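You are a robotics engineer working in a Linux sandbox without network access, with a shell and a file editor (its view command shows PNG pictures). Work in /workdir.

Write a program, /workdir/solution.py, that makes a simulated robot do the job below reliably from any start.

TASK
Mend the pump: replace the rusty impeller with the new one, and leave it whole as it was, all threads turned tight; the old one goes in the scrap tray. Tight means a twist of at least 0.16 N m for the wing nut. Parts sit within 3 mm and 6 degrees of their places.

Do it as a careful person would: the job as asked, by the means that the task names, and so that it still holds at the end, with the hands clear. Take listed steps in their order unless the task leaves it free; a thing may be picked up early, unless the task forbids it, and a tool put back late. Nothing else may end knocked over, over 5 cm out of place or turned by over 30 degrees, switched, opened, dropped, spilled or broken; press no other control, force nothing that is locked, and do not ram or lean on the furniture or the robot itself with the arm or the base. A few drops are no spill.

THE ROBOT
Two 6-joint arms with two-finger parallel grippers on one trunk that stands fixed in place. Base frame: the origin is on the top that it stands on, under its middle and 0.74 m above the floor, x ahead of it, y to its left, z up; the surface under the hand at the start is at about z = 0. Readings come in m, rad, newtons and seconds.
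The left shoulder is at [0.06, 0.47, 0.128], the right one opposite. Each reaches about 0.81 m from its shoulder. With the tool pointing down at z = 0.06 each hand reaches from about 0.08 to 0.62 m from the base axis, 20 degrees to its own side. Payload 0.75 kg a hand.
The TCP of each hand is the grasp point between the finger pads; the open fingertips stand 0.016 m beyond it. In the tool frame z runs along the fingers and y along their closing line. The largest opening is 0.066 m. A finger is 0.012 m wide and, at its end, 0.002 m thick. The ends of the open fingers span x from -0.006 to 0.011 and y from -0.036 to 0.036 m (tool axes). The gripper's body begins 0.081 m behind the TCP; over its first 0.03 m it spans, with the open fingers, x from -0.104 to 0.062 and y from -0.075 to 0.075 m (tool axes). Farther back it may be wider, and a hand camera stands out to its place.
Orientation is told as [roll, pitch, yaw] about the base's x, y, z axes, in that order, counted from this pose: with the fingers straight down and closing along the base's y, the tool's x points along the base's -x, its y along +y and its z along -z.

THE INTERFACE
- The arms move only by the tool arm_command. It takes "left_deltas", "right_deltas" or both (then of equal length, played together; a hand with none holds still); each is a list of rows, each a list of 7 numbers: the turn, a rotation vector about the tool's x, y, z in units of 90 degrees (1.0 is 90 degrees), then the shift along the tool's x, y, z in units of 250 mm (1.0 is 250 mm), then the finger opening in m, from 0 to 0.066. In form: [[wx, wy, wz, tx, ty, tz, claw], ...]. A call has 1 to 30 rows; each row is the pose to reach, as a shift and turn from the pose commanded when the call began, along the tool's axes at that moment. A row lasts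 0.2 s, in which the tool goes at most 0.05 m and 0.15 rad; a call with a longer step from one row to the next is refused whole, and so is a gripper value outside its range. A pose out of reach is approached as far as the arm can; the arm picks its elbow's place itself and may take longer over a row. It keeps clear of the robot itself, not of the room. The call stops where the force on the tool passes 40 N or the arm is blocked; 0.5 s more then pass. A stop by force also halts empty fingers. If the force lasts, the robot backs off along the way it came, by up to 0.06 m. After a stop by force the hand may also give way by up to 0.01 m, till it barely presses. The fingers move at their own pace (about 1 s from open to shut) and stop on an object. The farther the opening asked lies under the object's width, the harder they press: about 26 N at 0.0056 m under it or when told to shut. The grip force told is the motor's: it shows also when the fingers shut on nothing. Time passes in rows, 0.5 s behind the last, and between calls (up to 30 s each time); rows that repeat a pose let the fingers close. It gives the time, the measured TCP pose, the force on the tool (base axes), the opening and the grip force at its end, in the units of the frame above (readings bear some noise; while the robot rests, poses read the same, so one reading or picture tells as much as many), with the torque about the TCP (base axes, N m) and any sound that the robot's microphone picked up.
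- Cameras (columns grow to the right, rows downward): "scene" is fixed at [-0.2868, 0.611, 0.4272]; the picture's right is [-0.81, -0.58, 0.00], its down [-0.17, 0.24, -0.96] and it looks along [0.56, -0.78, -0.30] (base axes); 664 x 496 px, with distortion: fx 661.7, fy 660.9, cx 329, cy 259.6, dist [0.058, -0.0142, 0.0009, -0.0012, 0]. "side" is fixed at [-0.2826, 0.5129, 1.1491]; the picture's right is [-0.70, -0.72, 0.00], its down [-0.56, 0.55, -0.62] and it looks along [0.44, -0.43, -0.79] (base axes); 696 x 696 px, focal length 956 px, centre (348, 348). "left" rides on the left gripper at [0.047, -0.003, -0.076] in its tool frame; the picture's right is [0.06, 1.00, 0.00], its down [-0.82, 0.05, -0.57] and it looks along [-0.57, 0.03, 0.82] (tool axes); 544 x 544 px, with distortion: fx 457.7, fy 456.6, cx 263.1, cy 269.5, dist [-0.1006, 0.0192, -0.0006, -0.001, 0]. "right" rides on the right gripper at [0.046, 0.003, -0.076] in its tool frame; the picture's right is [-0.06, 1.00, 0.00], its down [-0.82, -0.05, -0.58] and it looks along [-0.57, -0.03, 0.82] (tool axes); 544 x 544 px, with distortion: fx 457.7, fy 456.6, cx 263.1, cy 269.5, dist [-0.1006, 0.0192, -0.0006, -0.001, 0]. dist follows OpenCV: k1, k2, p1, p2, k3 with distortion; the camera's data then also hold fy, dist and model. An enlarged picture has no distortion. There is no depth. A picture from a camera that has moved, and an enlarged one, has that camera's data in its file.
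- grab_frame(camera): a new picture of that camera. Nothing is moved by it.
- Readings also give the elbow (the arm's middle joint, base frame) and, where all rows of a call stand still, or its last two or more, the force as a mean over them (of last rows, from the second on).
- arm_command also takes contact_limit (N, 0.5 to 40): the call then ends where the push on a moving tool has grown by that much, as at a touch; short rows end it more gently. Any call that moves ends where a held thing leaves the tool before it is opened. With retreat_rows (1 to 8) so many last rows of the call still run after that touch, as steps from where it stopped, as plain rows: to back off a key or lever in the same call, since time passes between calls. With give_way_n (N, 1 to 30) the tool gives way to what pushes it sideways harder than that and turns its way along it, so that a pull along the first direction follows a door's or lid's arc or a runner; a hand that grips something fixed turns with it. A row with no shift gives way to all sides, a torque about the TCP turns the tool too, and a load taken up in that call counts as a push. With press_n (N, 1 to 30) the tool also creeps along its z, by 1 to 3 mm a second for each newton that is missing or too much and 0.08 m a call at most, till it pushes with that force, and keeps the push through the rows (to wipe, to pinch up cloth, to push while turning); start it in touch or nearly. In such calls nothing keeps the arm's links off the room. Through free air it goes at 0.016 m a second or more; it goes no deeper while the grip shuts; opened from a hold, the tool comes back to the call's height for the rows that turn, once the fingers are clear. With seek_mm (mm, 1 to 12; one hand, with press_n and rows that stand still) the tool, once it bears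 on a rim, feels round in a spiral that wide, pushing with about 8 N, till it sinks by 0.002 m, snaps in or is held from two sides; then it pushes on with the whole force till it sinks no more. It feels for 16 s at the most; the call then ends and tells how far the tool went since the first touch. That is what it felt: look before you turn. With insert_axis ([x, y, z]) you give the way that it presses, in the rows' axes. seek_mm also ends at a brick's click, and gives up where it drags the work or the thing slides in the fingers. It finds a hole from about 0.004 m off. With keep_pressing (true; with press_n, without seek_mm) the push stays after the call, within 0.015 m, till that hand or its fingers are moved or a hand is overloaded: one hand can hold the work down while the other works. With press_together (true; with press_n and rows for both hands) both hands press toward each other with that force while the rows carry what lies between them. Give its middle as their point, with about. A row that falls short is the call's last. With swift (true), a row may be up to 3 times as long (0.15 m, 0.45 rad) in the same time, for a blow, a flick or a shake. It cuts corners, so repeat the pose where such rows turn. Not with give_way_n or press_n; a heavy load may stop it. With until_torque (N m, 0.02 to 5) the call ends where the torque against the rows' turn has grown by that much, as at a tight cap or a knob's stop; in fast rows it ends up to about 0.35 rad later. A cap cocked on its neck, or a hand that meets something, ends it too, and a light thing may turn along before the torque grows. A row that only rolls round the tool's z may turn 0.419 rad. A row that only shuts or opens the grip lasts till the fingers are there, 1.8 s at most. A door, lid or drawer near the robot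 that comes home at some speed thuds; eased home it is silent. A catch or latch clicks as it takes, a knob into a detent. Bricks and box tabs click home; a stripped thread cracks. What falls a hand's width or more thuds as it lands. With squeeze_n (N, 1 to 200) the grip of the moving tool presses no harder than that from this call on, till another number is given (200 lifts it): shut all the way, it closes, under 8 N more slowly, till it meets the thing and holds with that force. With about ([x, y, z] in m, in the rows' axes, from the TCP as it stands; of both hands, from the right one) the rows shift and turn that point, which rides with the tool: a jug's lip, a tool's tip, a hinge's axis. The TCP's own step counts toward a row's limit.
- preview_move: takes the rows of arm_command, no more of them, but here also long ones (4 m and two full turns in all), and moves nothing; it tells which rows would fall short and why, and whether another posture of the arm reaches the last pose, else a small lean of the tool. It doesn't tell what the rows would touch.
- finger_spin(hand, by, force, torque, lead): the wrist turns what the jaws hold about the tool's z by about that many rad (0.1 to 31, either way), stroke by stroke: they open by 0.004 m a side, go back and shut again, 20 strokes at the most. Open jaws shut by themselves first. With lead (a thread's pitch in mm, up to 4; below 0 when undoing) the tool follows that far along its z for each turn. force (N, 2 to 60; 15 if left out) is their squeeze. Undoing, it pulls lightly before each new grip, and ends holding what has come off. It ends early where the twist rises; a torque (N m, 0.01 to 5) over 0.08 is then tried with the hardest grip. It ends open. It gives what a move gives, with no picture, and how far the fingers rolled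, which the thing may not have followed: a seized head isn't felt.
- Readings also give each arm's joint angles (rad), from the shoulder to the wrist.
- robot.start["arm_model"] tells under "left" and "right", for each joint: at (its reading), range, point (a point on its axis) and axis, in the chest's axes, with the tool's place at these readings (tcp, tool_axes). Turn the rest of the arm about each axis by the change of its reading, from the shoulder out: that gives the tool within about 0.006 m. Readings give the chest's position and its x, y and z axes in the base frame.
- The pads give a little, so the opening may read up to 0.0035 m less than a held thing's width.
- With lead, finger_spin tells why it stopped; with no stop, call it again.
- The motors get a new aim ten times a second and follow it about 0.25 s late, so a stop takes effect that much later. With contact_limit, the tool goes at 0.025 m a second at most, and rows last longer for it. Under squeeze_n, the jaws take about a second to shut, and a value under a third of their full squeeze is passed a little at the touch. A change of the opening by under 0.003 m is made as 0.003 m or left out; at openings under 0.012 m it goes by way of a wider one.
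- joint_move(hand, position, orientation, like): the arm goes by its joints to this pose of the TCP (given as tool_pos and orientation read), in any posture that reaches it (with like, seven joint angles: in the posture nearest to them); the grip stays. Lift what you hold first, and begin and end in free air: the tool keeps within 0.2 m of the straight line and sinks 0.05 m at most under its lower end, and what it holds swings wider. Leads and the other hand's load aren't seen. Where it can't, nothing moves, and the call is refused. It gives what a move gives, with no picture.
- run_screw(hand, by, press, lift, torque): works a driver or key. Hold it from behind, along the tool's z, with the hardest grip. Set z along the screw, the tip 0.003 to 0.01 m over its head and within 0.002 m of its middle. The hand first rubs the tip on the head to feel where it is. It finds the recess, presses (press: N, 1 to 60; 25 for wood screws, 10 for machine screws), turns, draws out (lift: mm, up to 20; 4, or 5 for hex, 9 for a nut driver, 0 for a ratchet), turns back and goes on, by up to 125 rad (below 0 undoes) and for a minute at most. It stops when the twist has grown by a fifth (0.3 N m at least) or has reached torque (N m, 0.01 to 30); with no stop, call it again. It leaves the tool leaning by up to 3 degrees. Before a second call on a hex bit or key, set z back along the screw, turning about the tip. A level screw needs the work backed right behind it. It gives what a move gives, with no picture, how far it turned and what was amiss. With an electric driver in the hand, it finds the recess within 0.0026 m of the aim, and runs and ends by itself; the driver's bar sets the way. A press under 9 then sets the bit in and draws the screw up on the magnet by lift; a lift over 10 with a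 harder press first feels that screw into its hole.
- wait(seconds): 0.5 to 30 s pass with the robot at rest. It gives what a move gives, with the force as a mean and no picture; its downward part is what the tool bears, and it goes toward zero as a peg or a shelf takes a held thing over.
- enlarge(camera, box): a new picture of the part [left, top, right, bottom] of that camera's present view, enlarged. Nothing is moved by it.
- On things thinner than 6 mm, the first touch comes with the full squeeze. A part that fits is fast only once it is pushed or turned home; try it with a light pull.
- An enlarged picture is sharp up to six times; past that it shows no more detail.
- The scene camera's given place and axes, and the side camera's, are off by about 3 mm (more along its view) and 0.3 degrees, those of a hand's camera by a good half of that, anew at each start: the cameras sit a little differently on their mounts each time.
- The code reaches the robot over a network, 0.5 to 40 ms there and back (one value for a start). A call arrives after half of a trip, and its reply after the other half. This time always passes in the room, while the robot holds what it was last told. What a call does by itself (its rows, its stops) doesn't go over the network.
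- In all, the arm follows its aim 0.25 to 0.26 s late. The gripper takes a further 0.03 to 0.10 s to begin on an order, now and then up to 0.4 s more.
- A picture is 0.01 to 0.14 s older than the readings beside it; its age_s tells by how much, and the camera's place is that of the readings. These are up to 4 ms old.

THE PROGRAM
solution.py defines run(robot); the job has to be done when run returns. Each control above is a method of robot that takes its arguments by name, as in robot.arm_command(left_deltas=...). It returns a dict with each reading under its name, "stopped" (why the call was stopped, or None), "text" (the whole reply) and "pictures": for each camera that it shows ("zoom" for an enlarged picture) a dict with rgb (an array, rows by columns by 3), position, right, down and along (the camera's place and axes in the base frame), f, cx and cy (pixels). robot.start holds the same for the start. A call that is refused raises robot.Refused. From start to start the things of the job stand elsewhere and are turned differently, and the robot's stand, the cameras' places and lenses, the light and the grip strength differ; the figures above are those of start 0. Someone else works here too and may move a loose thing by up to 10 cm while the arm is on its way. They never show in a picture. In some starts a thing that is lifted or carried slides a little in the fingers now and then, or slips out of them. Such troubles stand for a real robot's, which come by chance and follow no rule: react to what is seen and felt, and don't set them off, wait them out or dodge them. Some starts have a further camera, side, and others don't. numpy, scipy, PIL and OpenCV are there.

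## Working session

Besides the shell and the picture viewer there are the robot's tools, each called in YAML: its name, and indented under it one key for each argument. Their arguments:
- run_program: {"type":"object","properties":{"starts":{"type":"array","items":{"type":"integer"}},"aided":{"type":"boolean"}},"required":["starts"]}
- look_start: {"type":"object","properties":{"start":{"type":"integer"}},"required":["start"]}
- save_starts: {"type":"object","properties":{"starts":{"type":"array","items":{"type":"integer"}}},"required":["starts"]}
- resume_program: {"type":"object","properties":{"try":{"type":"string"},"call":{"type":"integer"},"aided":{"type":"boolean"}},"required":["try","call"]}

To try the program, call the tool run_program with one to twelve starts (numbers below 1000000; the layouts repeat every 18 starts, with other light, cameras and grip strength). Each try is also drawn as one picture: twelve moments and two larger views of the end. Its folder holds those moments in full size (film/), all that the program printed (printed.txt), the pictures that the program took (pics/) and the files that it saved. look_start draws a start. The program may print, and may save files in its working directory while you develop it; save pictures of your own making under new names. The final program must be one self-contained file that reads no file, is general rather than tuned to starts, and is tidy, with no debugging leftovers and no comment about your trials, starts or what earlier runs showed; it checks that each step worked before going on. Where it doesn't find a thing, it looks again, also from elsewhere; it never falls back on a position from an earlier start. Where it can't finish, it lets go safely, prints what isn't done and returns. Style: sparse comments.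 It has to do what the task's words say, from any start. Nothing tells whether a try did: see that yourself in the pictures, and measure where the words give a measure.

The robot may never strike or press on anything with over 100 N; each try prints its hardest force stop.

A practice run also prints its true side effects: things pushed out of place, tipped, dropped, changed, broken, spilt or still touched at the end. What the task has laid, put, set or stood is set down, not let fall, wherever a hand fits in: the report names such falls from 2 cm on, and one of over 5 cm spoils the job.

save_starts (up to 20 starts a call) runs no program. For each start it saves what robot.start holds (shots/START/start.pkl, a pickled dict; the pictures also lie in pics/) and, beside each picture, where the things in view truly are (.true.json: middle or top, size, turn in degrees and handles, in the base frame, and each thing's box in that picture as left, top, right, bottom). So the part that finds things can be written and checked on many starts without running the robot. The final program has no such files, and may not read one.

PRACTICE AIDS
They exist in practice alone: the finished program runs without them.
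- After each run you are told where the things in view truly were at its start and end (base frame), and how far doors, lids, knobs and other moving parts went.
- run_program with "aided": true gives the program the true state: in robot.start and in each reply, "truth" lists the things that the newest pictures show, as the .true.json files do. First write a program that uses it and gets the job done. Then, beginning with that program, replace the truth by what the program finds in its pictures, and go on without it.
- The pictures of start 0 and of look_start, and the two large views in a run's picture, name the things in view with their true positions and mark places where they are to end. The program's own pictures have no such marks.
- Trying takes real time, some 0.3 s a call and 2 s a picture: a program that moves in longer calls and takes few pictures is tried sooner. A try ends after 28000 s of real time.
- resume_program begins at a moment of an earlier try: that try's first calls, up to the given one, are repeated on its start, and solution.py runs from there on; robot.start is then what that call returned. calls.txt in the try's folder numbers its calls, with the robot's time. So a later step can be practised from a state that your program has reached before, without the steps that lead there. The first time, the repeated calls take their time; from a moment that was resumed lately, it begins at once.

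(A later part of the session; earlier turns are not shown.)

run_program:
  starts: [8,9,10,11,12,13,14,15,16,17]
  aided: true

```text
start 8: the program ran to its end; ended at 576 s after 400 calls; force stops 0; side effects: none; picture: runs/044_start8/film.png
truly, at the start (base frame, m): new impeller middle [0.298, -0.086, 0.014], turned 179.0 degrees; pump cover middle [0.31, 0.047, 0.109], turned -90.0 degrees; wing nut middle [0.31, 0.105, 0.113], turned -90.0 degrees; wing nut middle [0.31, -0.011, 0.113], turned -90.0 degrees; rusty impeller middle [0.31, 0.047, 0.094], turned -90.0 degrees; scrap top [0.406, 0.245, 0.004], turned -117.0 degrees; scrap tray middle [0.406, 0.245, 0.014], turned -117.0 degrees; pump leaflet middle [0.602, 0.105, 0.133], turned -89.0 degrees
truly, at the end (base frame, m): new impeller middle [0.298, -0.086, 0.014], turned 179.0 degrees; pump cover middle [0.31, 0.047, 0.109], turned -90.0 degrees; wing nut middle [0.182, 0.207, 0.008], turned 45.0 degrees; wing nut middle [0.31, -0.011, 0.113], turned -90.0 degrees; scrap top [0.406, 0.245, 0.004], turned -117.0 degrees; scrap tray middle [0.406, 0.245, 0.014], turned -117.0 degrees; pump leaflet middle [0.602, 0.105, 0.133], turned -89.0 degrees
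While trying to take off the left wing nut: the left wing nut slipped out of the fingers
While trying to take off the left wing nut: the fingers missed the left wing nut
While trying to take off the left wing nut: the left wing nut does not stay upright
While trying to take off the left wing nut: the fingers missed the left wing nut
[399] STOP stopped in row 1 (left hand): the held thing left the tool; the comman
While trying to take off the left wing nut: the left wing nut slipped out of the fingers
FAILED take off the left wing nut

start 9: the program ran to its end; ended at 561 s after 378 calls; force stops 0; side effects: none; picture: runs/044_start9/film.png
truly, at the start (base frame, m): new impeller middle [0.17, 0.108, 0.014], turned -170.0 degrees; pump cover middle [0.26, 0.047, 0.109], turned -90.0 degrees; wing nut middle [0.26, 0.105, 0.113], turned -90.0 degrees; wing nut middle [0.26, -0.011, 0.113], turned -90.0 degrees; scrap top [0.232, 0.259, 0.004], turned -109.0 degrees; scrap tray middle [0.232, 0.259, 0.014], turned -109.0 degrees; pump leaflet middle [0.509, 0.116, 0.133], turned -81.0 degrees
truly, at the end (base frame, m): new impeller middle [0.17, 0.108, 0.014], turned -170.0 degrees; pump cover middle [0.26, 0.047, 0.109], turned -90.0 degrees; wing nut middle [0.088, 0.206, 0.011], turned -105.0 degrees; wing nut middle [0.314, -0.035, 0.007], turned 51.0 degrees; scrap top [0.232, 0.259, 0.004], turned -109.0 degrees; scrap tray middle [0.232, 0.259, 0.014], turned -109.0 degrees; pump leaflet middle [0.509, 0.116, 0.133], turned -81.0 degrees
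While trying to take off the left wing nut: the left wing nut slipped out of the fingers
While trying to take off the left wing nut: the fingers missed the left wing nut
While trying to take off the right wing nut: the right wing nut slipped out of the fingers
While trying to take off the right wing nut: the fingers missed the right wing nut
While trying to take off the right wing nut: the right wing nut lies where no hand gets hold of it
While trying to take off the right wing nut: the right wing nut lies where no hand gets hold of it
While trying to take off the right wing nut: the right wing nut lies where no hand gets hold of it
FAILED take off the right wing nut

start 10: the program ran to its end; ended at 1050 s after 752 calls; force stops 0; side effects: none; picture: runs/044_start10/film.png
truly, at the start (base frame, m): new impeller middle [0.27, -0.074, 0.014], turned -132.0 degrees; pump cover middle [0.26, 0.047, 0.109], turned -90.0 degrees; wing nut middle [0.26, 0.105, 0.113], turned -90.0 degrees; wing nut middle [0.26, -0.011, 0.113], turned -90.0 degrees; rusty impeller middle [0.26, 0.047, 0.094], turned -90.0 degrees; scrap top [0.326, 0.185, 0.004], turned -75.0 degrees; scrap tray middle [0.326, 0.185, 0.014], turned -75.0 degrees; pump leaflet middle [0.551, -0.066, 0.133], turned -94.0 degrees
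truly, at the end (base frame, m): new impeller middle [0.26, 0.047, 0.094], turned -91.0 degrees; pump cover middle [0.26, 0.047, 0.109], turned -90.0 degrees; wing nut middle [0.26, 0.105, 0.113], turned -85.0 degrees; wing nut middle [0.145, -0.172, 0.011], turned 177.0 degrees; rusty impeller middle [0.327, 0.183, 0.018], turned -76.0 degrees; scrap top [0.326, 0.185, 0.004], turned -75.0 degrees; scrap tray middle [0.326, 0.185, 0.014], turned -75.0 degrees
While trying to put the rusty impeller in the scrap tray: the rusty impeller slipped out of the fingers
While trying to fit the cover: the cover is no longer where it was
[528] STOP stopped in row 2 (left hand): the held thing left the tool; the comman
While trying to fit the cover: the cover slipped out of the fingers
While trying to screw on the right wing nut: the right wing nut slipped out of the fingers
While trying to screw on the right wing nut: the left arm was stopped on its way
While trying to screw on the right wing nut: the left arm was stopped on its way
While trying to screw on the right wing nut: the left arm was stopped on its way
While trying to screw on the right wing nut: the left arm was stopped on its way
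FAILED screw on the right wing nut

start 11: the program ran to its end; ended at 1123 s after 855 calls; force stops 0; side effects: none; picture: runs/044_start11/film.png
truly, at the start (base frame, m): new impeller middle [0.289, -0.258, 0.014], turned 50.0 degrees; pump cover middle [0.21, -0.003, 0.109], turned -90.0 degrees; wing nut middle [0.21, 0.055, 0.113], turned -90.0 degrees; wing nut middle [0.21, -0.061, 0.113], turned -90.0 degrees; rusty impeller middle [0.21, -0.003, 0.094], turned -90.0 degrees; scrap top [0.299, 0.235, 0.004], turned -120.0 degrees; scrap tray middle [0.299, 0.235, 0.014], turned -120.0 degrees; pump leaflet middle [0.5, -0.032, 0.133], turned -93.0 degrees
truly, at the end (base frame, m): new impeller middle [0.21, -0.003, 0.094], turned -92.0 degrees; pump cover middle [0.21, -0.003, 0.109], turned -90.0 degrees; wing nut middle [0.21, 0.055, 0.113], turned -72.0 degrees; wing nut middle [0.21, -0.061, 0.113], turned 31.0 degrees; rusty impeller middle [0.301, 0.234, 0.018], turned -105.0 degrees; scrap top [0.299, 0.235, 0.004], turned -120.0 degrees; scrap tray middle [0.299, 0.235, 0.014], turned -120.0 degrees; tool battery middle [0.23, 0.79, 0.168], turned -90.0 degrees
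While trying to take off the cover: the cover slipped out of the fingers
While trying to put the rusty impeller in the scrap tray: the rusty impeller slipped out of the fingers
While trying to fit the new impeller: the new impeller slipped out of the fingers
While trying to fit the new impeller: the new impeller slipped out of the fingers
done 855 1122.8

start 12: the program ran to its end; ended at 716 s after 456 calls; force stops 0; side effects: cp cover is still touched; picture: runs/044_start12/film.png
truly, at the start (base frame, m): new impeller middle [0.332, -0.186, 0.014], turned -106.0 degrees; pump cover middle [0.26, 0.047, 0.109], turned -90.0 degrees; wing nut middle [0.26, 0.105, 0.113], turned -90.0 degrees; wing nut middle [0.26, -0.011, 0.113], turned -90.0 degrees; rusty impeller middle [0.26, 0.047, 0.094], turned -90.0 degrees; scrap top [0.21, 0.21, 0.004], turned 153.0 degrees; pump leaflet middle [0.524, 0.171, 0.133], turned -80.0 degrees; scrap tray middle [0.21, 0.21, 0.014], turned 153.0 degrees
truly, at the end (base frame, m): new impeller middle [0.332, -0.186, 0.014], turned -106.0 degrees; pump cover middle [0.34, 0.493, 0.096], turned 104.0 degrees; wing nut middle [0.137, -0.051, 0.017], turned 50.0 degrees; wing nut middle [0.345, -0.083, 0.011], turned 45.0 degrees; rusty impeller middle [0.26, 0.047, 0.094], turned -90.0 degrees; scrap top [0.093, -0.087, 0.004], turned -110.0 degrees; scrap tray middle [0.093, -0.087, 0.014], turned -110.0 degrees; pump leaflet middle [0.528, 0.171, 0.133], turned -81.0 degrees
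While trying to take off the left wing nut: the left wing nut slipped out of the fingers
[180] STOP stopped in row 9 (left hand): the held thing left the tool; the comman
While trying to take off the left wing nut: the left wing nut slipped out of the fingers
While trying to take off the left wing nut: the left wing nut slipped out of the fingers
While trying to take off the left wing nut: something lies under the left wing nut
While trying to take off the right wing nut: the right wing nut slipped out of the fingers
While trying to take off the cover: the cover slipped out of the fingers
[443] STOP stopped in row 22 (left hand): the arm was blocked (hand on something 
While trying to take off the cover: the left arm was stopped on its way
[447] STOP stopped in row 5 (left hand): the arm was blocked (hand on something o
While trying to take off the cover: the left arm was stopped on its way
[451] STOP stopped in row 5 (left hand): the arm was blocked (hand on something o
While trying to take off the cover: the left arm was stopped on its way
[455] STOP stopped in row 5 (left hand): the arm was blocked (hand on something o
While trying to take off the cover: the left arm was stopped on its way
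FAILED take off the cover

start 13: the program ran to its end; ended at 1294 s after 960 calls; force stops 0; side effects: none; picture: runs/044_start13/film.png
truly, at the start (base frame, m): new impeller middle [0.292, -0.136, 0.014], turned -80.0 degrees; pump cover middle [0.31, -0.003, 0.109], turned -90.0 degrees; wing nut middle [0.31, 0.055, 0.113], turned -90.0 degrees; wing nut middle [0.31, -0.061, 0.113], turned -90.0 degrees; rusty impeller middle [0.31, -0.003, 0.094], turned -90.0 degrees; scrap top [0.294, 0.17, 0.004], turned -44.0 degrees; scrap tray middle [0.294, 0.17, 0.014], turned -44.0 degrees; pump leaflet middle [0.533, 0.049, 0.133], turned -75.0 degrees
truly, at the end (base frame, m): new impeller middle [0.31, -0.003, 0.094], turned -91.0 degrees; pump cover middle [0.31, -0.003, 0.109], turned -90.0 degrees; wing nut middle [0.31, 0.055, 0.113], turned -69.0 degrees; wing nut middle [0.31, -0.061, 0.113], turned -149.0 degrees; rusty impeller middle [0.299, 0.173, 0.018], turned -164.0 degrees; scrap top [0.298, 0.174, 0.004], turned -40.0 degrees; scrap tray middle [0.298, 0.174, 0.014], turned -40.0 degrees
While trying to take off the cover: the cover slipped out of the fingers
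While trying to put the rusty impeller in the scrap tray: the rusty impeller slipped out of the fingers
While trying to fit the new impeller: the new impeller is no longer where it was
While trying to screw on the right wing nut: the right wing nut slipped out of the fingers
done 960 1293.7

start 14: the program ran to its end; ended at 1650 s after 967 calls; force stops 0; side effects: none; picture: runs/044_start14/film.png
truly, at the start (base frame, m): new impeller middle [0.171, -0.005, 0.014], turned 34.0 degrees; pump cover middle [0.26, -0.053, 0.109], turned -90.0 degrees; wing nut middle [0.26, 0.005, 0.113], turned -90.0 degrees; wing nut middle [0.26, -0.111, 0.113], turned -90.0 degrees; scrap top [0.242, 0.119, 0.004], turned -101.0 degrees; scrap tray middle [0.242, 0.119, 0.014], turned -101.0 degrees; pump leaflet middle [0.537, 0.045, 0.133], turned -89.0 degrees
truly, at the end (base frame, m): new impeller middle [0.26, -0.053, 0.094], turned 30.0 degrees; pump cover middle [0.26, -0.054, 0.109], turned -90.0 degrees; wing nut middle [0.26, 0.005, 0.113], turned -62.0 degrees; wing nut middle [0.35, -0.074, 0.007], turned 8.0 degrees; rusty impeller middle [0.242, 0.117, 0.018], turned -175.0 degrees; scrap top [0.242, 0.119, 0.004], turned -101.0 degrees; pump leaflet middle [0.537, 0.045, 0.133], turned -89.0 degrees; scrap tray middle [0.242, 0.119, 0.014], turned -101.0 degrees
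While trying to put the rusty impeller in the scrap tray: the rusty impeller slipped out of the fingers
still held
While trying to fit the new impeller: the new impeller sits badly in the fingers
While trying to fit the new impeller: the new impeller slipped out of the fingers
While trying to screw on the right wing nut: the right wing nut slipped out of the fingers
While trying to screw on the right wing nut: the right wing nut was not found
While trying to screw on the right wing nut: the right wing nut was not found
While trying to screw on the right wing nut: the right wing nut was not found
While trying to screw on the right wing nut: the right wing nut was not found
FAILED screw on the right wing nut

start 15: the program ran to its end; ended at 1056 s after 715 calls; force stops 0; side effects: none; picture: runs/044_start15/film.png
truly, at the start (base frame, m): new impeller middle [0.351, -0.184, 0.014], turned 114.0 degrees; pump cover middle [0.31, -0.003, 0.109], turned -90.0 degrees; wing nut middle [0.31, 0.055, 0.113], turned -90.0 degrees; wing nut middle [0.31, -0.061, 0.113], turned -90.0 degrees; rusty impeller middle [0.31, -0.003, 0.094], turned -90.0 degrees; scrap top [0.273, 0.158, 0.004], turned -138.0 degrees; scrap tray middle [0.273, 0.158, 0.014], turned -138.0 degrees; pump leaflet middle [0.543, -0.042, 0.133], turned -91.0 degrees
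truly, at the end (base frame, m): new impeller middle [0.31, -0.003, 0.094], turned 90.0 degrees; pump cover middle [0.31, -0.003, 0.109], turned -90.0 degrees; wing nut middle [0.061, -0.009, 0.008], turned 60.0 degrees; wing nut middle [0.24, -0.153, 0.011], turned -90.0 degrees; rusty impeller middle [0.274, 0.156, 0.018], turned -146.0 degrees; scrap top [0.273, 0.158, 0.004], turned -138.0 degrees; scrap tray middle [0.273, 0.158, 0.014], turned -138.0 degrees
While trying to take off the cover: the cover slipped out of the fingers
[409] STOP stopped in row 2 (left hand): the held thing left the tool; the comman
While trying to put the rusty impeller in the scrap tray: the rusty impeller slipped out of the fingers
While trying to fit the new impeller: the new impeller slipped out of the fingers
While trying to screw on the left wing nut: the left wing nut was not found
While trying to screw on the left wing nut: the right arm was stopped on its way
While trying to screw on the left wing nut: the right arm was stopped on its way
While trying to screw on the left wing nut: the right arm was stopped on its way
While trying to screw on the left wing nut: the right arm was stopped on its way
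FAILED screw on the left wing nut

start 16: the program ran to its end; ended at 1311 s after 1008 calls; force stops 0; side effects: none; picture: runs/044_start16/film.png
truly, at the start (base frame, m): new impeller middle [0.312, -0.116, 0.014], turned -33.0 degrees; pump cover middle [0.31, -0.003, 0.109], turned -90.0 degrees; wing nut middle [0.31, 0.055, 0.113], turned -90.0 degrees; wing nut middle [0.31, -0.061, 0.113], turned -90.0 degrees; rusty impeller middle [0.31, -0.003, 0.094], turned -90.0 degrees; scrap top [0.389, 0.122, 0.004], turned 172.0 degrees; scrap tray middle [0.389, 0.122, 0.014], turned 172.0 degrees; pump leaflet middle [0.611, -0.133, 0.133], turned -85.0 degrees
truly, at the end (base frame, m): new impeller middle [0.31, -0.003, 0.094], turned -151.0 degrees; pump cover middle [0.31, -0.003, 0.109], turned -90.0 degrees; wing nut middle [0.31, 0.055, 0.113], turned -71.0 degrees; wing nut middle [0.31, -0.061, 0.113], turned 43.0 degrees; rusty impeller middle [0.39, 0.122, 0.018], turned 29.0 degrees; scrap top [0.389, 0.123, 0.004], turned 172.0 degrees; scrap tray middle [0.389, 0.123, 0.014], turned 172.0 degrees; tool battery middle [0.33, 0.79, 0.168], turned -90.0 degrees
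While trying to take off the left wing nut: the left wing nut slipped out of the fingers
While trying to take off the cover: the cover slipped out of the fingers
While trying to put the rusty impeller in the scrap tray: the rusty impeller slipped out of the fingers
While trying to fit the cover: the cover slipped out of the fingers
done 1008 1310.9

start 17: the program ran to its end; ended at 1247 s after 943 calls; force stops 1, the hardest at 50 N; side effects: none; picture: runs/044_start17/film.png
truly, at the start (base frame, m): new impeller middle [0.202, -0.237, 0.014], turned -44.0 degrees; pump cover middle [0.16, 0.047, 0.109], turned -90.0 degrees; wing nut middle [0.16, 0.105, 0.113], turned -90.0 degrees; wing nut middle [0.16, -0.011, 0.113], turned -90.0 degrees; rusty impeller middle [0.16, 0.047, 0.094], turned -90.0 degrees; scrap top [0.164, 0.281, 0.004], turned -76.0 degrees; pump leaflet middle [0.383, 0.071, 0.133], turned -90.0 degrees; scrap tray middle [0.164, 0.281, 0.014], turned -76.0 degrees
truly, at the end (base frame, m): new impeller middle [0.16, 0.047, 0.094], turned 30.0 degrees; pump cover middle [0.16, 0.047, 0.109], turned -90.0 degrees; wing nut middle [0.16, 0.105, 0.113], turned -87.0 degrees; wing nut middle [0.16, -0.011, 0.113], turned 46.0 degrees; rusty impeller middle [0.165, 0.279, 0.018], turned -63.0 degrees; scrap top [0.164, 0.281, 0.004], turned -76.0 degrees; scrap tray middle [0.164, 0.281, 0.014], turned -76.0 degrees; pump leaflet middle [0.488, 0.074, 0.133], turned -120.0 degrees
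While trying to take off the right wing nut: the right wing nut slipped out of the fingers
While trying to put the rusty impeller in the scrap tray: the rusty impeller slipped out of the fingers
While trying to fit the new impeller: the new impeller slipped out of the fingers
While trying to fit the new impeller: the new impeller slipped out of the fingers
[542] STOP stopped in row 25 (left hand): the force on the tool passed its limit 
While trying to fit the new impeller: the left arm was stopped on its way
done 943 1247.3
```

```bash
cd /workdir; cat dev/f.sh dev/lg.py dev/pics.py dev/L.py; grep -n -E 'DROP|fell|====|While|plan|stand up|shut|set down|room|arrived' runs/044_start12/notes.txt | cut -c1-170 | grep -v 'shut left wing nut 0.015\|shut right wing nut 0.015'
```

```text
#!/bin/bash
# f.sh RUN a b [regex]
grep -E "${4:-DROP|anyhow.*score|plan|last look|stand up|While|STOP|shut.*(cover|imp)}" /workdir/runs/$1/notes.txt | awk -v a=$2 -v b=$3 '{n=$1; gsub(/[\[\]]/,"",n); if (n+0>0) c=n+0; if (c>=a && c<=b) print}' | sed 's/  */ /g' | cut -c1-140
import pickle,numpy as np,sys,glob
np.set_printoptions(linewidth=200,suppress=True,precision=1)
L,k=pickle.load(open(glob.glob('/workdir/runs/%s*/pics.pkl'%sys.argv[1])[0],'rb')); a,b=map(int,sys.argv[2:4])
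std=('stopped','text','time_s','chest position','chest axes','n','k','control','pose','stops so far')
for e in k['log']:
    if a<=e['n']<=b:
        for s in ('left','right'):
            if s+'_deltas' in e['k']:
                r=np.array(e['k'][s+'_deltas'][-1]); P=e['pose'][s]
                extra={x:y for x,y in e.items() if x not in std and not x.startswith(('left_','right_','left joints allow','right joints allow'))}
                print(e['n'],s[0],len(e['k'][s+'_deltas']),'d',r[3:6]*250,r[:3]*90,'at',P[:3,3]*1e3,'yaw %.1f'%np.degrees(np.arctan2(-P[0,1],P[1,1])),'F',e[s+'_contact_force'],'Tz',e[s+'_torque'][2],'w %.1f'%(e[s+'_width']*1e3),str(extra)[:200] if extra else '')
        if e['control']!='arm_command': print(e['n'],e['control'])
exec(open('/workdir/dev/L.py').read())
ims=[]
for arg in sys.argv[1:]:
    run,ns=arg.split(':'); L,k=load(run)
    for n in map(int,ns.split(',')):
        l=min(L,key=lambda l:abs(l['n']-n)); v=viewof(l); fits=[f for f in l.get('fits',[]) if f[4]>.2]
        mod=lambda s:NUT if 'nut' in s else COVER if 'cover' in s else IMPELLER if 'imp' in s else TRAY if 'tray' in s else OPEN_PUMP
        im=overlay(v,[(mod(f[1]),f[2]) for f in fits[-1:]],1); cv2.putText(im,'%s %d'%(run[-7:],l['n']),(5,20),0,.6,(0,255,255),2); ims.append(im)
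sheet(ims,4,size=400)
import pickle,glob,time,json,sys,os
for _f in sorted(glob.glob('/workdir/src/[a-h]_*.py'))+['/workdir/dev/geo.py']: exec(open(_f).read())
np.set_printoptions(linewidth=200,suppress=True,precision=3)
def mm(d): return (np.array(d)*[1e3,1e3,1e3,57.3,57.3,57.3][:len(d)]).round(2)
def tool(r,h): return frame(r[h+'_tool_pos'],Rotation.from_euler('xyz',r[h+'_orientation']).as_matrix()@DOWN)
def overlay(view,items,s=2,box=None,gamma=1.0):
    im=cv2.resize(view.rgb[:,:,::-1],None,fx=s,fy=s,interpolation=cv2.INTER_CUBIC); im=(255*(im/255.)**gamma).astype('u1')
    for k,(m,p) in enumerate(items):
        b=view.blockers; view.blockers=[x for x in b if x[0] is not m]
        idx,w=view.outline(m,p); view.blockers=b
        for (u,v),ww in zip(view.project(carry(p,m.points[idx])),w):
            cv2.circle(im,(int(((u+.5)*s-.5)*16),int(((v+.5)*s-.5)*16)),14,[(0,0,255),(255,0,255),(0,255,0),(255,255,0)][k%4] if ww==1 else (255,80,0),-1,cv2.LINE_AA,4)
    return im if box is None else im[box[1]*s:box[3]*s,box[0]*s:box[2]*s]
def around(view,P,half):
    u,v=view.project(np.array(P)); h=half*view.scale(np.array(P)); return [int(max(u-h,0)),int(max(v-h,0)),int(max(u+h,2*h)),int(max(v+h,2*h))]
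def sheet(ims,cols,f='v/a.png',size=None):
    if size: ims=[cv2.resize(i,(size,int(size*i.shape[0]/i.shape[1])),interpolation=cv2.INTER_AREA) for i in ims]
    H=max(i.shape[0] for i in ims); W=max(i.shape[1] for i in ims)
    ims=[cv2.copyMakeBorder(i,0,H-i.shape[0],0,W-i.shape[1],0) for i in ims]
    while len(ims)%cols: ims.append(ims[0]*0)
    cv2.imwrite('/workdir/'+f,np.vstack([np.hstack(ims[i:i+cols]) for i in range(0,len(ims),cols)]))
def things(t): return t['things'] if isinstance(t,dict) else t
def load(run): return pickle.load(open(glob.glob('/workdir/runs/%s*/pics.pkl'%run)[0],'rb'))
def pic(l):
    p=dict(l['pic'])
    if p['rgb'] is None: p['rgb']=cv2.imdecode(p['jpg'],1)
    return p
def viewof(l):
    if 'cam' not in l: return View(pic(l))
    v=View(pic(l),l['cam']); v.blockers=[(finger_model(l['w']),l['tool'])]; return v
def rectify(v,M,half,res=0.0001,grid=0.005,gamma=0.7):
    us=np.arange(-half,half,res); uu,vv=np.meshgrid(us,-us); uv=v.project(carry(M,np.stack([uu,vv,0*uu],-1))).astype('f4')
    im=cv2.remap(v.rgb[:,:,::-1].copy(),uv[...,0],uv[...,1],cv2.INTER_CUBIC); im=(255*(im/255.)**gamma).astype('u1')
    n=int(half/grid)
    for a in range(-n,n+1):
        for b in range(-n,n+1): cv2.drawMarker(im,(int(round((a*grid+half)/res)),int(round((half-b*grid)/res))),(0,0,255) if a and b else (255,0,0),cv2.MARKER_CROSS,5)
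    return im
def note(*a): pass
import io
def jobof(k,name):
    class FL: pass
    class U(pickle.Unpickler):
        def persistent_load(s,i): return FL() if i=='link' else globals()[i]
        def find_class(s,m,n): return globals()[n] if n in('Arm','Part') else super().find_class(m,n)
    job=Job.__new__(Job); job.__dict__.update(U(io.BytesIO(k['states'][name][1])).load()[0]); return job
KEYS={'wing nut':(NUT,'grey',.0111),'pump cover':(COVER,'grey',.017),'new impeller':(IMPELLER,'brass',.014),'rusty impeller':(IMPELLER,'rust',.014),'scrap tray':(TRAY,'red',.014)}
def truths(l,k):
    return [(x['name'],upright(np.array(x['centre'])+k['off']-[0,0,KEYS[x['name']][2]],(x['yaw']+(0 if 'tray' in x['name'] else 90))*DEG)) for x in l['truth'] if x['name'] in KEYS and 'centre' in x]
12:[31] ==== s0, t=54
14:[33] ==== s1, t=58
16:[36] ==== s2, t=63
37:[141] DROP left wing nut [-23700.  49400. 150000.]
38:While trying to take off the left wing nut: the left wing nut slipped out of the fingers
39:[143] ==== t143, t=199
40:[143] fell left wing nut at [185500.  89800. 128700.] pump [257700.  45400. 100000.]
51:[154] room -0.0094
52:[154] plan 3.5564 left 0.0385 0.0525 [ 0.2 -0.3 -0.9] 55.0000
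54:[178] shut left wing nut 0.0372
56:While trying to take off the left wing nut: the left wing nut slipped out of the fingers
57:[181] ==== t181, t=267
58:[181] fell left wing nut at [246200. 302800.  70500.] pump [257700.  45400. 100000.]
73:[194] room -0.0030
74:[194] plan 2.6522 left 0.0385 0.0525 [-0.2 -0.4 -0.9] 15.0000
76:[202] shut left wing nut 0.0363
77:While trying to take off the left wing nut: the left wing nut slipped out of the fingers
78:[204] ==== t204, t=328
79:[204] fell left wing nut at [284200. 390700.  20000.] pump [257700.  45400. 100000.]
82:[209] room 0.0488
84:[219] shut left wing nut 0.0180
87:[225] set down left wing nut [ 3.2 -1.3  9.2 -1.  -0.5  0.7]
88:While trying to take off the left wing nut: something lies under the left wing nut
89:[225] ==== t225, t=363
91:[231] set down left wing nut [ 2.4  0.5  4.1 -0.1 -1.  -0.2]
92:[234] ==== s3, t=376
113:[341] DROP right wing nut [  -500. -71500. 152400.]
115:While trying to take off the right wing nut: the right wing nut slipped out of the fingers
116:[343] ==== t343, t=521
117:[343] fell right wing nut at [254500. -38700. 134700.] pump [257700.  45400. 100000.]
125:[359] room 0.0228
126:[359] plan 1.4087 right 0.0385 0.0525 [-0.3  0.2 -0.9] 15.0000
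128:[374] shut right wing nut 0.0372
129:[377] stand up right wing nut [-1.9  1.8 -0.4 -0.1  0.1 -0.3] 15.8686 [ 0.7  0.3 -0.6]
132:[381] room 0.0651
137:[400] set down right wing nut [ 1.   0.7  0.4  0.3 -0.2  0.1]
138:[403] ==== s4, t=619
139:[410] shut cover 0.0290
141:[413] DROP cover [  7700.  62100. 161900.]
142:While trying to take off the cover: the cover slipped out of the fingers
143:[415] ==== t415, t=638
144:[415] fell cover at [274100. 171500. 134800.] pump [257700.  45400. 100000.]
156:[430] room 0.0232
157:[430] plan 1.8268 left 0.0070 0.0210 [ 0.8  0.3 -0.6] 25.1388
159:[441] shut cover 0.0077
161:While trying to take off the cover: the left arm was stopped on its way
162:[444] ==== t444, t=702
164:While trying to take off the cover: the left arm was stopped on its way
165:[448] ==== t448, t=707
167:While trying to take off the cover: the left arm was stopped on its way
168:[452] ==== t452, t=711
170:While trying to take off the cover: the left arm was stopped on its way
```

View /workdir/runs/044_start12/film.png

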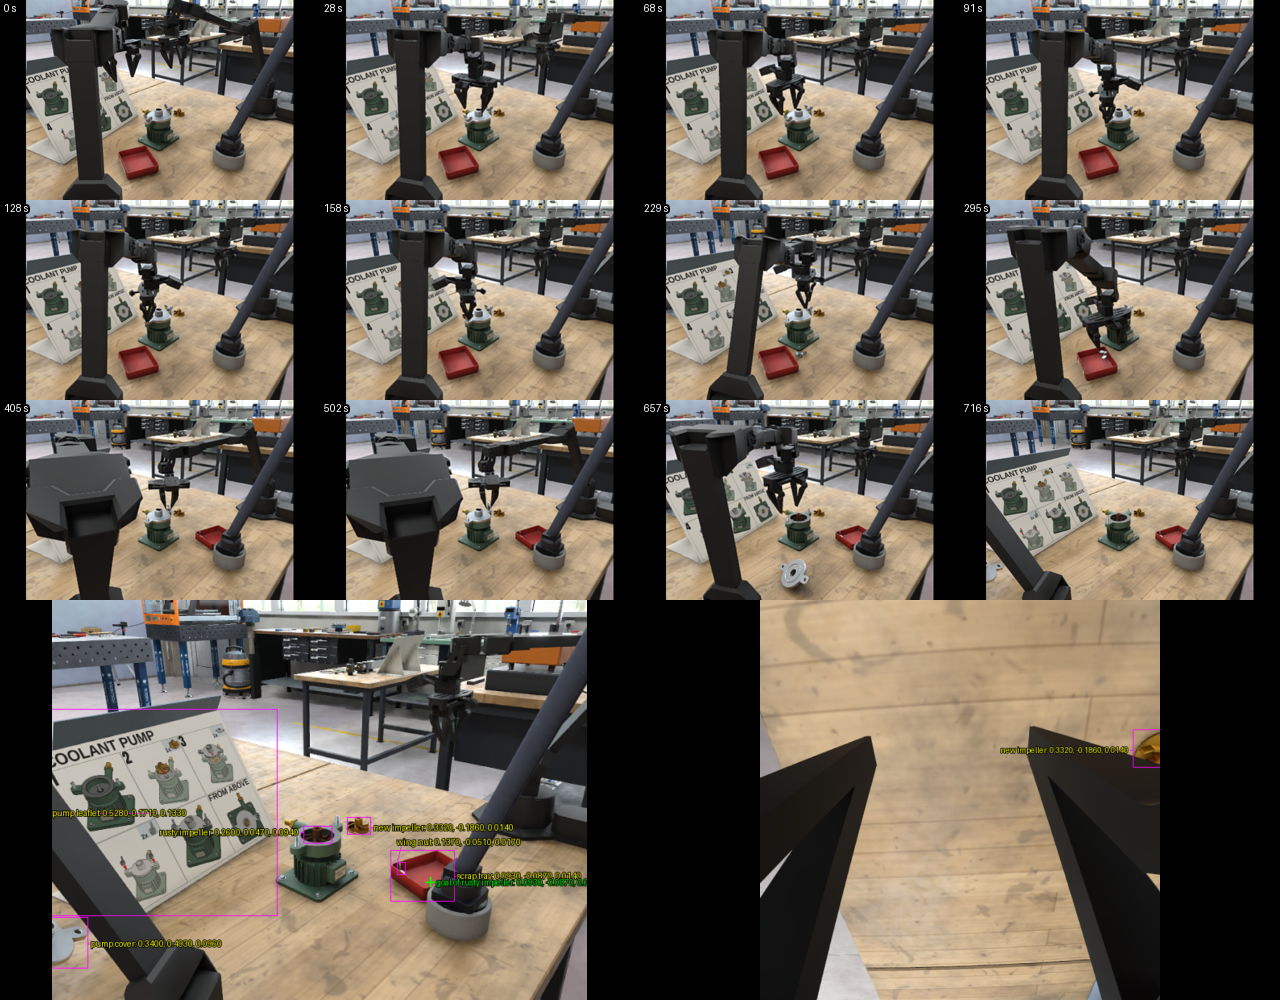

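```bash
cd /workdir && grep -n -E 'DROP|fell|====|While|plan|stand up|set down|room|arrived|inspect.*nut' runs/044_start15/notes.txt | cut -c1-190 | sed 's/  */ /g' | tail -60; echo; echo ---- 17; grep -n -E 'DROP|fell|====|While|plan|stand up|set down|room|arrived|STOP' runs/044_start17/notes.txt | cut -c1-190 | sed 's/  */ /g'
```

```text
128:While trying to fit the new impeller: the new impeller slipped out of the fingers
129:[500] ==== t500, t=643
130:[500] fell new impeller at [ 345800. -187500. 101300.] pump [307300. -4300. 100000.]
133:[505] room 0.0312
146:[556] ==== s7, t=702
148:[559] room 0.0293
160:[590] ==== s8, t=740
161:[593] inspect left wing nut score 0.02 share 1.00 [-3.9 -1.6 -0. -0. -0. 28.3] | mid [93. 12.7 3.1] lean 0 tilt 90 z 8
162:[593] inspect left wing nut score 0.11 share 0.44 [ -5.5 -6.2 -0. 0. 0. -13.3] | mid [8.2 8.1 3.1] lean 0 tilt 90 z 8
163:[597] inspect left wing nut score 0.14 share 0.89 [ -7.6 -5.9 0. -0. -0. -50.9] | mid [ 6.1 -3.5 3.1] lean 0 tilt 90 z 8
164:[600] inspect left wing nut score 0.07 share 1.00 [ 7.6 -2.3 -0. 0. 0. -0.8] | true [ 250.3 -114. 0.1 0. 0. -0.8] tilt 0
165:[600] inspect left wing nut score 0.09 share 1.00 [ -7.2 6.5 0.1 -0. -0. -46.3] | true [205.6 -93.2 0.2 -0. -0. -46.3] tilt 0
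166:[606] inspect left wing nut score 0.07 share 1.03 [ 9.9 5.2 -0. 0. -0. 4.6] | true [-125.3 -232.4 0.1 0. -0. 4.6] tilt 0
167:[606] inspect left wing nut score 0.07 share 1.00 [ 17.9 4. -0. -0. 0. -45.1] | true [-105.4 -239.6 0.1 -0. 0. -45.1] tilt 0
168:[606] inspect left wing nut score 0.10 share 1.00 [ 9.2 17.7 -0.1 -0. 0. -70. ] | true [ -90.1 -274. -0. -0. 0. -70. ] tilt 0
169:[606] inspect left wing nut score 0.09 share 1.00 [ 7.9 -3.9 0.1 -0. -0. 75.8] | true [ -91.3 -349.6 0.2 -0. -0. 75.8] tilt 0
170:[609] inspect left wing nut score 0.09 share 1.00 [ 9. 6.1 -0. -0. 0. -58.8] | true [ -90.3 -273.6 0.1 -0. 0. -58.8] tilt 0
171:[615] inspect left wing nut score 0.02 share 1.00 [-1.5 6.5 -0. -0. -0. 72.3] | true [ 139.2 -195.1 0.1 -0. -0. 72.3] tilt 0
172:[615] inspect left wing nut score 0.22 share 0.55 [-14.3 12.9 0. 0. 0. 41.3] | true [204.4 -86.8 0.1 0. 0. 41.3] tilt 0
173:[621] inspect left wing nut score 0.02 share 1.00 [ 3.2 -4.6 0. -0. 0. 83.2] | true [ 125.9 -194.3 0.1 -0. 0. 83.2] tilt 0
174:[627] inspect left wing nut score 0.01 share 1.00 [-6. -9.9 0. 0. -0. 80.6] | true [ 308.8 -157.5 0.1 0. -0. 80.6] tilt 0
175:[627] inspect left wing nut score 0.10 share 1.00 [11.8 6.9 -0.1 -0. 0. 79.1] | true [218.6 -86.8 0. -0. 0. 79.1] tilt 0
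176:[633] inspect left wing nut score 0.04 share 1.00 [ 1.8 7.8 -0. -0. 0. -28.9] | true [ 274.6 -169.8 0.1 -0. 0. -28.9] tilt 0
177:[639] inspect left wing nut score 0.11 share 1.00 [ 2.7 3.2 0. -0. 0. -52.5] | true [209.5 -90.5 0.1 -0. 0. -52.5] tilt 0
178:[639] inspect left wing nut score 0.11 share 1.00 [ 2.7 0.6 -0. 0. 0. -38.8] | true [209.4 -93.1 0.1 0. 0. -38.8] tilt 0
179:[644] inspect left wing nut score 0.04 share 1.00 [ 3.4 -3.6 0. -0. 0. 21.9] | true [330.2 454.7 0.1 -0. 0. 21.9] tilt 0
180:[650] inspect left wing nut score 0.05 share 1.00 [ 3.1 -5.3 -0. 0. 0. 83.3] | true [287.8 393. 0.1 0. 0. 83.3] tilt 0
181:While trying to screw on the left wing nut: the left wing nut was not found
182:[650] ==== t650, t=884
183:[654] inspect left wing nut score 0.02 share 1.00 [-3.8 -2.7 -0. 0. -0. 23.1] | mid [93.1 11.6 3.1] lean 0 tilt 90 z 8
184:[654] inspect left wing nut score 0.21 share 0.24 [-16.4 -6.3 0. 0. -0. 5.4] | mid [-2.6 8. 3.1] lean 0 tilt 90 z 8
185:[658] inspect left wing nut score 0.16 share 0.75 [-10.6 7.6 0.1 0. 0. -57.8] | mid [3.1 9.9 3.2] lean 0 tilt 90 z 8
186:[661] inspect left wing nut score 0.07 share 1.00 [-4.7 -1.9 -0. -0. 0. -0.3] | true [ 238. -113.6 0.1 -0. 0. -0.3] tilt 0
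187:[661] inspect left wing nut score 0.11 share 1.00 [ 1. 14.2 0.1 -0. 0. -84.4] | true [207.7 -79.5 0.2 -0. 0. -84.4] tilt 0
188:While trying to screw on the left wing nut: the right arm was stopped on its way
189:[666] ==== t666, t=928
190:[671] inspect left wing nut score 0.02 share 1.00 [ 2.4 -2.6 0. 0. -0. 23.6] | mid [99.3 11.6 3.1] lean 0 tilt 90 z 8
191:[675] inspect left wing nut score 0.14 share 0.75 [-12.7 7.5 0.1 0. 0. -76.4] | mid [1. 9.8 3.2] lean 0 tilt 90 z 8
192:[678] inspect left wing nut score 0.07 share 1.00 [ 9.8 -2. -0. -0. 0. -0.8] | true [ 252.6 -113.7 0.1 -0. 0. -0.8] tilt 0
193:[678] inspect left wing nut score 0.10 share 1.00 [ 0.8 14.1 0.1 0. 0. -85.3] | true [207.6 -79.6 0.2 0. 0. -85.3] tilt 0
194:[684] inspect left wing nut score 0.05 share 1.00 [ 0.3 6.7 0. -0. 0. -45.2] | true [-129. -237. 0.1 -0. 0. -45.2] tilt 0
195:[684] inspect left wing nut score 0.10 share 0.86 [-17.5 17.1 0.2 0. 0. -78.5] | true [-188.8 -208.6 0.3 0. 0. -78.5] tilt 0
196:[684] inspect left wing nut score 0.08 share 0.97 [ 1.2 -13.2 0. 0. 0. 83.4] | true [ -92. -352.9 0.1 0. 0. 83.4] tilt 0
197:[684] inspect left wing nut score 0.07 share 1.00 [ -4.6 15.9 0. -0. -0. -83.8] | true [ -91.8 -275.8 0.1 -0. -0. -83.8] tilt 0
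198:While trying to screw on the left wing nut: the right arm was stopped on its way
199:[685] ==== t685, t=977
200:[690] inspect left wing nut score 0.02 share 1.00 [-0.4 -4. -0. 0. 0. 17.9] | mid [96.5 10.3 3.1] lean 0 tilt 90 z 8
201:[694] inspect left wing nut score 0.14 share 0.88 [-10.3 3.9 0.1 -0. -0. -75.1] | mid [3.4 6.3 3.2] lean 0 tilt 90 z 8
202:[697] inspect left wing nut score 0.06 share 1.00 [ 7.5 -1.9 -0. -0. 0. 0.4] | true [ 250.3 -113.6 0.1 -0. 0. 0.4] tilt 0
203:[697] inspect left wing nut score 0.09 share 1.00 [ -7.2 6.6 0.1 -0. -0. -46. ] | true [205.5 -93.1 0.2 -0. -0. -46. ] tilt 0
204:[703] inspect left wing nut score 0.05 share 1.00 [ 6.5 7. 0.1 -0. 0. -45.1] | true [-128.7 -236.6 0.2 -0. 0. -45.1] tilt 0
205:[703] inspect left wing nut score 0.09 share 1.00 [-8.2 19.9 0.2 0. -0. 43.2] | true [-185.4 -199.8 0.3 0. -0. 43.2] tilt 0
206:[703] inspect left wing nut score 0.10 share 0.90 [ 17.8 21.2 0.2 0. 0. -42.5] | true [ -69.5 -288.5 0.3 0. 0. -42.5] tilt 0
207:[703] inspect left wing nut score 0.03 share 1.00 [ 22.2 18.8 0.1 -0. 0. -70.3] | true [-113.1 -326.8 0.2 -0. 0. -70.3] tilt 0
208:While trying to screw on the left wing nut: the right arm was stopped on its way
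209:[704] ==== t704, t=1027
210:[709] inspect left wing nut score 0.02 share 1.00 [ 1.3 -3.1 -0. 0. 0. 21.7] | mid [98.2 11.2 3.1] lean 0 tilt 90 z 8
211:[714] inspect left wing nut score 0.07 share 1.00 [10. -1.9 -0. 0. 0. -0.3] | true [ 252.8 -113.6 0.1 0. 0. -0.3] tilt 0
212:[714] inspect left wing nut score 0.09 share 1.00 [-12.6 15.7 0.1 -0. -0. 89.6] | true [206.2 -84. 0.2 -0. -0. 89.6] tilt 0
213:While trying to screw on the left wing nut: the right arm was stopped on its way

---- 17
12:[31] ==== s0, t=54
14:[33] ==== s1, t=57
16:[36] ==== s2, t=62
38:[133] set down left wing nut [-0.4 -2.2 0.7 -0.3 -0. -0.1]
39:[136] ==== s3, t=191
60:[238] DROP right wing nut [ -300. -62000. 151900.]
62:While trying to take off the right wing nut: the right wing nut slipped out of the fingers
63:[240] ==== t240, t=326
64:[240] fell right wing nut at [160700. -24500. 134800.] pump [163100. 49500. 100000.]
72:[256] room -0.0070
73:[256] plan 1.1551 right 0.0385 0.0525 [ 0.5 0.2 -0.9] 20.0001
76:[274] stand up right wing nut [ 0.6 0.8 2.1 -0. -0. -0.1] 19.7049 [-0.6 -0.3 -0.8]
79:[278] room 0.0819
84:[291] set down right wing nut [-0.2 1.2 0.5 0.1 -0.2 -0. ]
85:[294] ==== s4, t=431
89:[307] set down cover [ 0.2 -0.1 0.4 0.2 -0. -0. ]
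90:[310] ==== s5, t=459
105:[421] DROP rusty impeller [ -8700. 44700. 164700.]
106:While trying to put the rusty impeller in the scrap tray: the rusty impeller slipped out of the fingers
107:[423] ==== t423, t=570
108:[423] fell rusty impeller at [149100. 143900. 137700.] pump [163100. 49500. 100000.]
116:[438] room 0.0173
117:[438] plan 0.5879 left 0.0180 0.0320 [ 0. 0.1 -1. ] 4.7254
120:[449] stand up rusty impeller [ 1.2 0.4 1. 0.3 -0.4 -0.3] 4.2656 [ 0.3 -0.3 -0.9]
123:[453] room 0.0760
130:[475] set down rusty impeller [ 1.2 -1.2 0.4 0.1 0.1 0.2]
133:[483] ==== s6, t=662
135:[487] room 0.0328
139:[499] DROP new impeller [ 42100. -282900. 141200.]
141:While trying to fit the new impeller: the new impeller slipped out of the fingers
142:[501] ==== t501, t=682
143:[501] fell new impeller at [ 197500. -176300. 121400.] pump [163100. 49500. 100000.]
150:[508] room 0.0328
154:[518] DROP new impeller [ 6400. -41500. 151800.]
155:While trying to fit the new impeller: the new impeller slipped out of the fingers
156:[520] ==== t520, t=712
157:[520] fell new impeller at [167200. 50000. 113000.] pump [163100. 49500. 100000.]
160:[527] room 0.0231
161:[527] plan 1.0901 left 0.0180 0.0320 [-0. -0.5 -0.9] 15.0000
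164:[542] STOP stopped in row 25 (left hand): the force on the tool passed its limit 
165:While trying to fit the new impeller: the left arm was stopped on its way
166:[543] ==== t543, t=753
167:[549] stand up new impeller [ 0.8 1.1 0.7 0.1 -0.3 0.1] 15.1569 [-0.3 0.6 -0.7]
170:[553] room 0.0764
180:[604] ==== s7, t=818
182:[606] room 0.0348
191:[635] ==== s8, t=854
193:[638] room 0.0137
218:[753] [753] STOP stopped in row 7 (left hand): the torque grew by the amount asked; the
224:[761] ==== s9, t=1009
226:[765] room 0.0231
248:[878] [878] STOP stopped in row 3 (right hand): the torque grew by the amount asked; th
254:[886] ==== s10, t=1171
257:[900] [900] STOP stopped in row 4 (left hand): the torque grew by the amount asked; the
261:[906] ==== s11, t=1196
265:[928] [928] STOP stopped in row 4 (right hand): the torque grew by the amount asked; th
270:[935] ==== s12, t=1232
273:[941] ==== s13, t=1243
```

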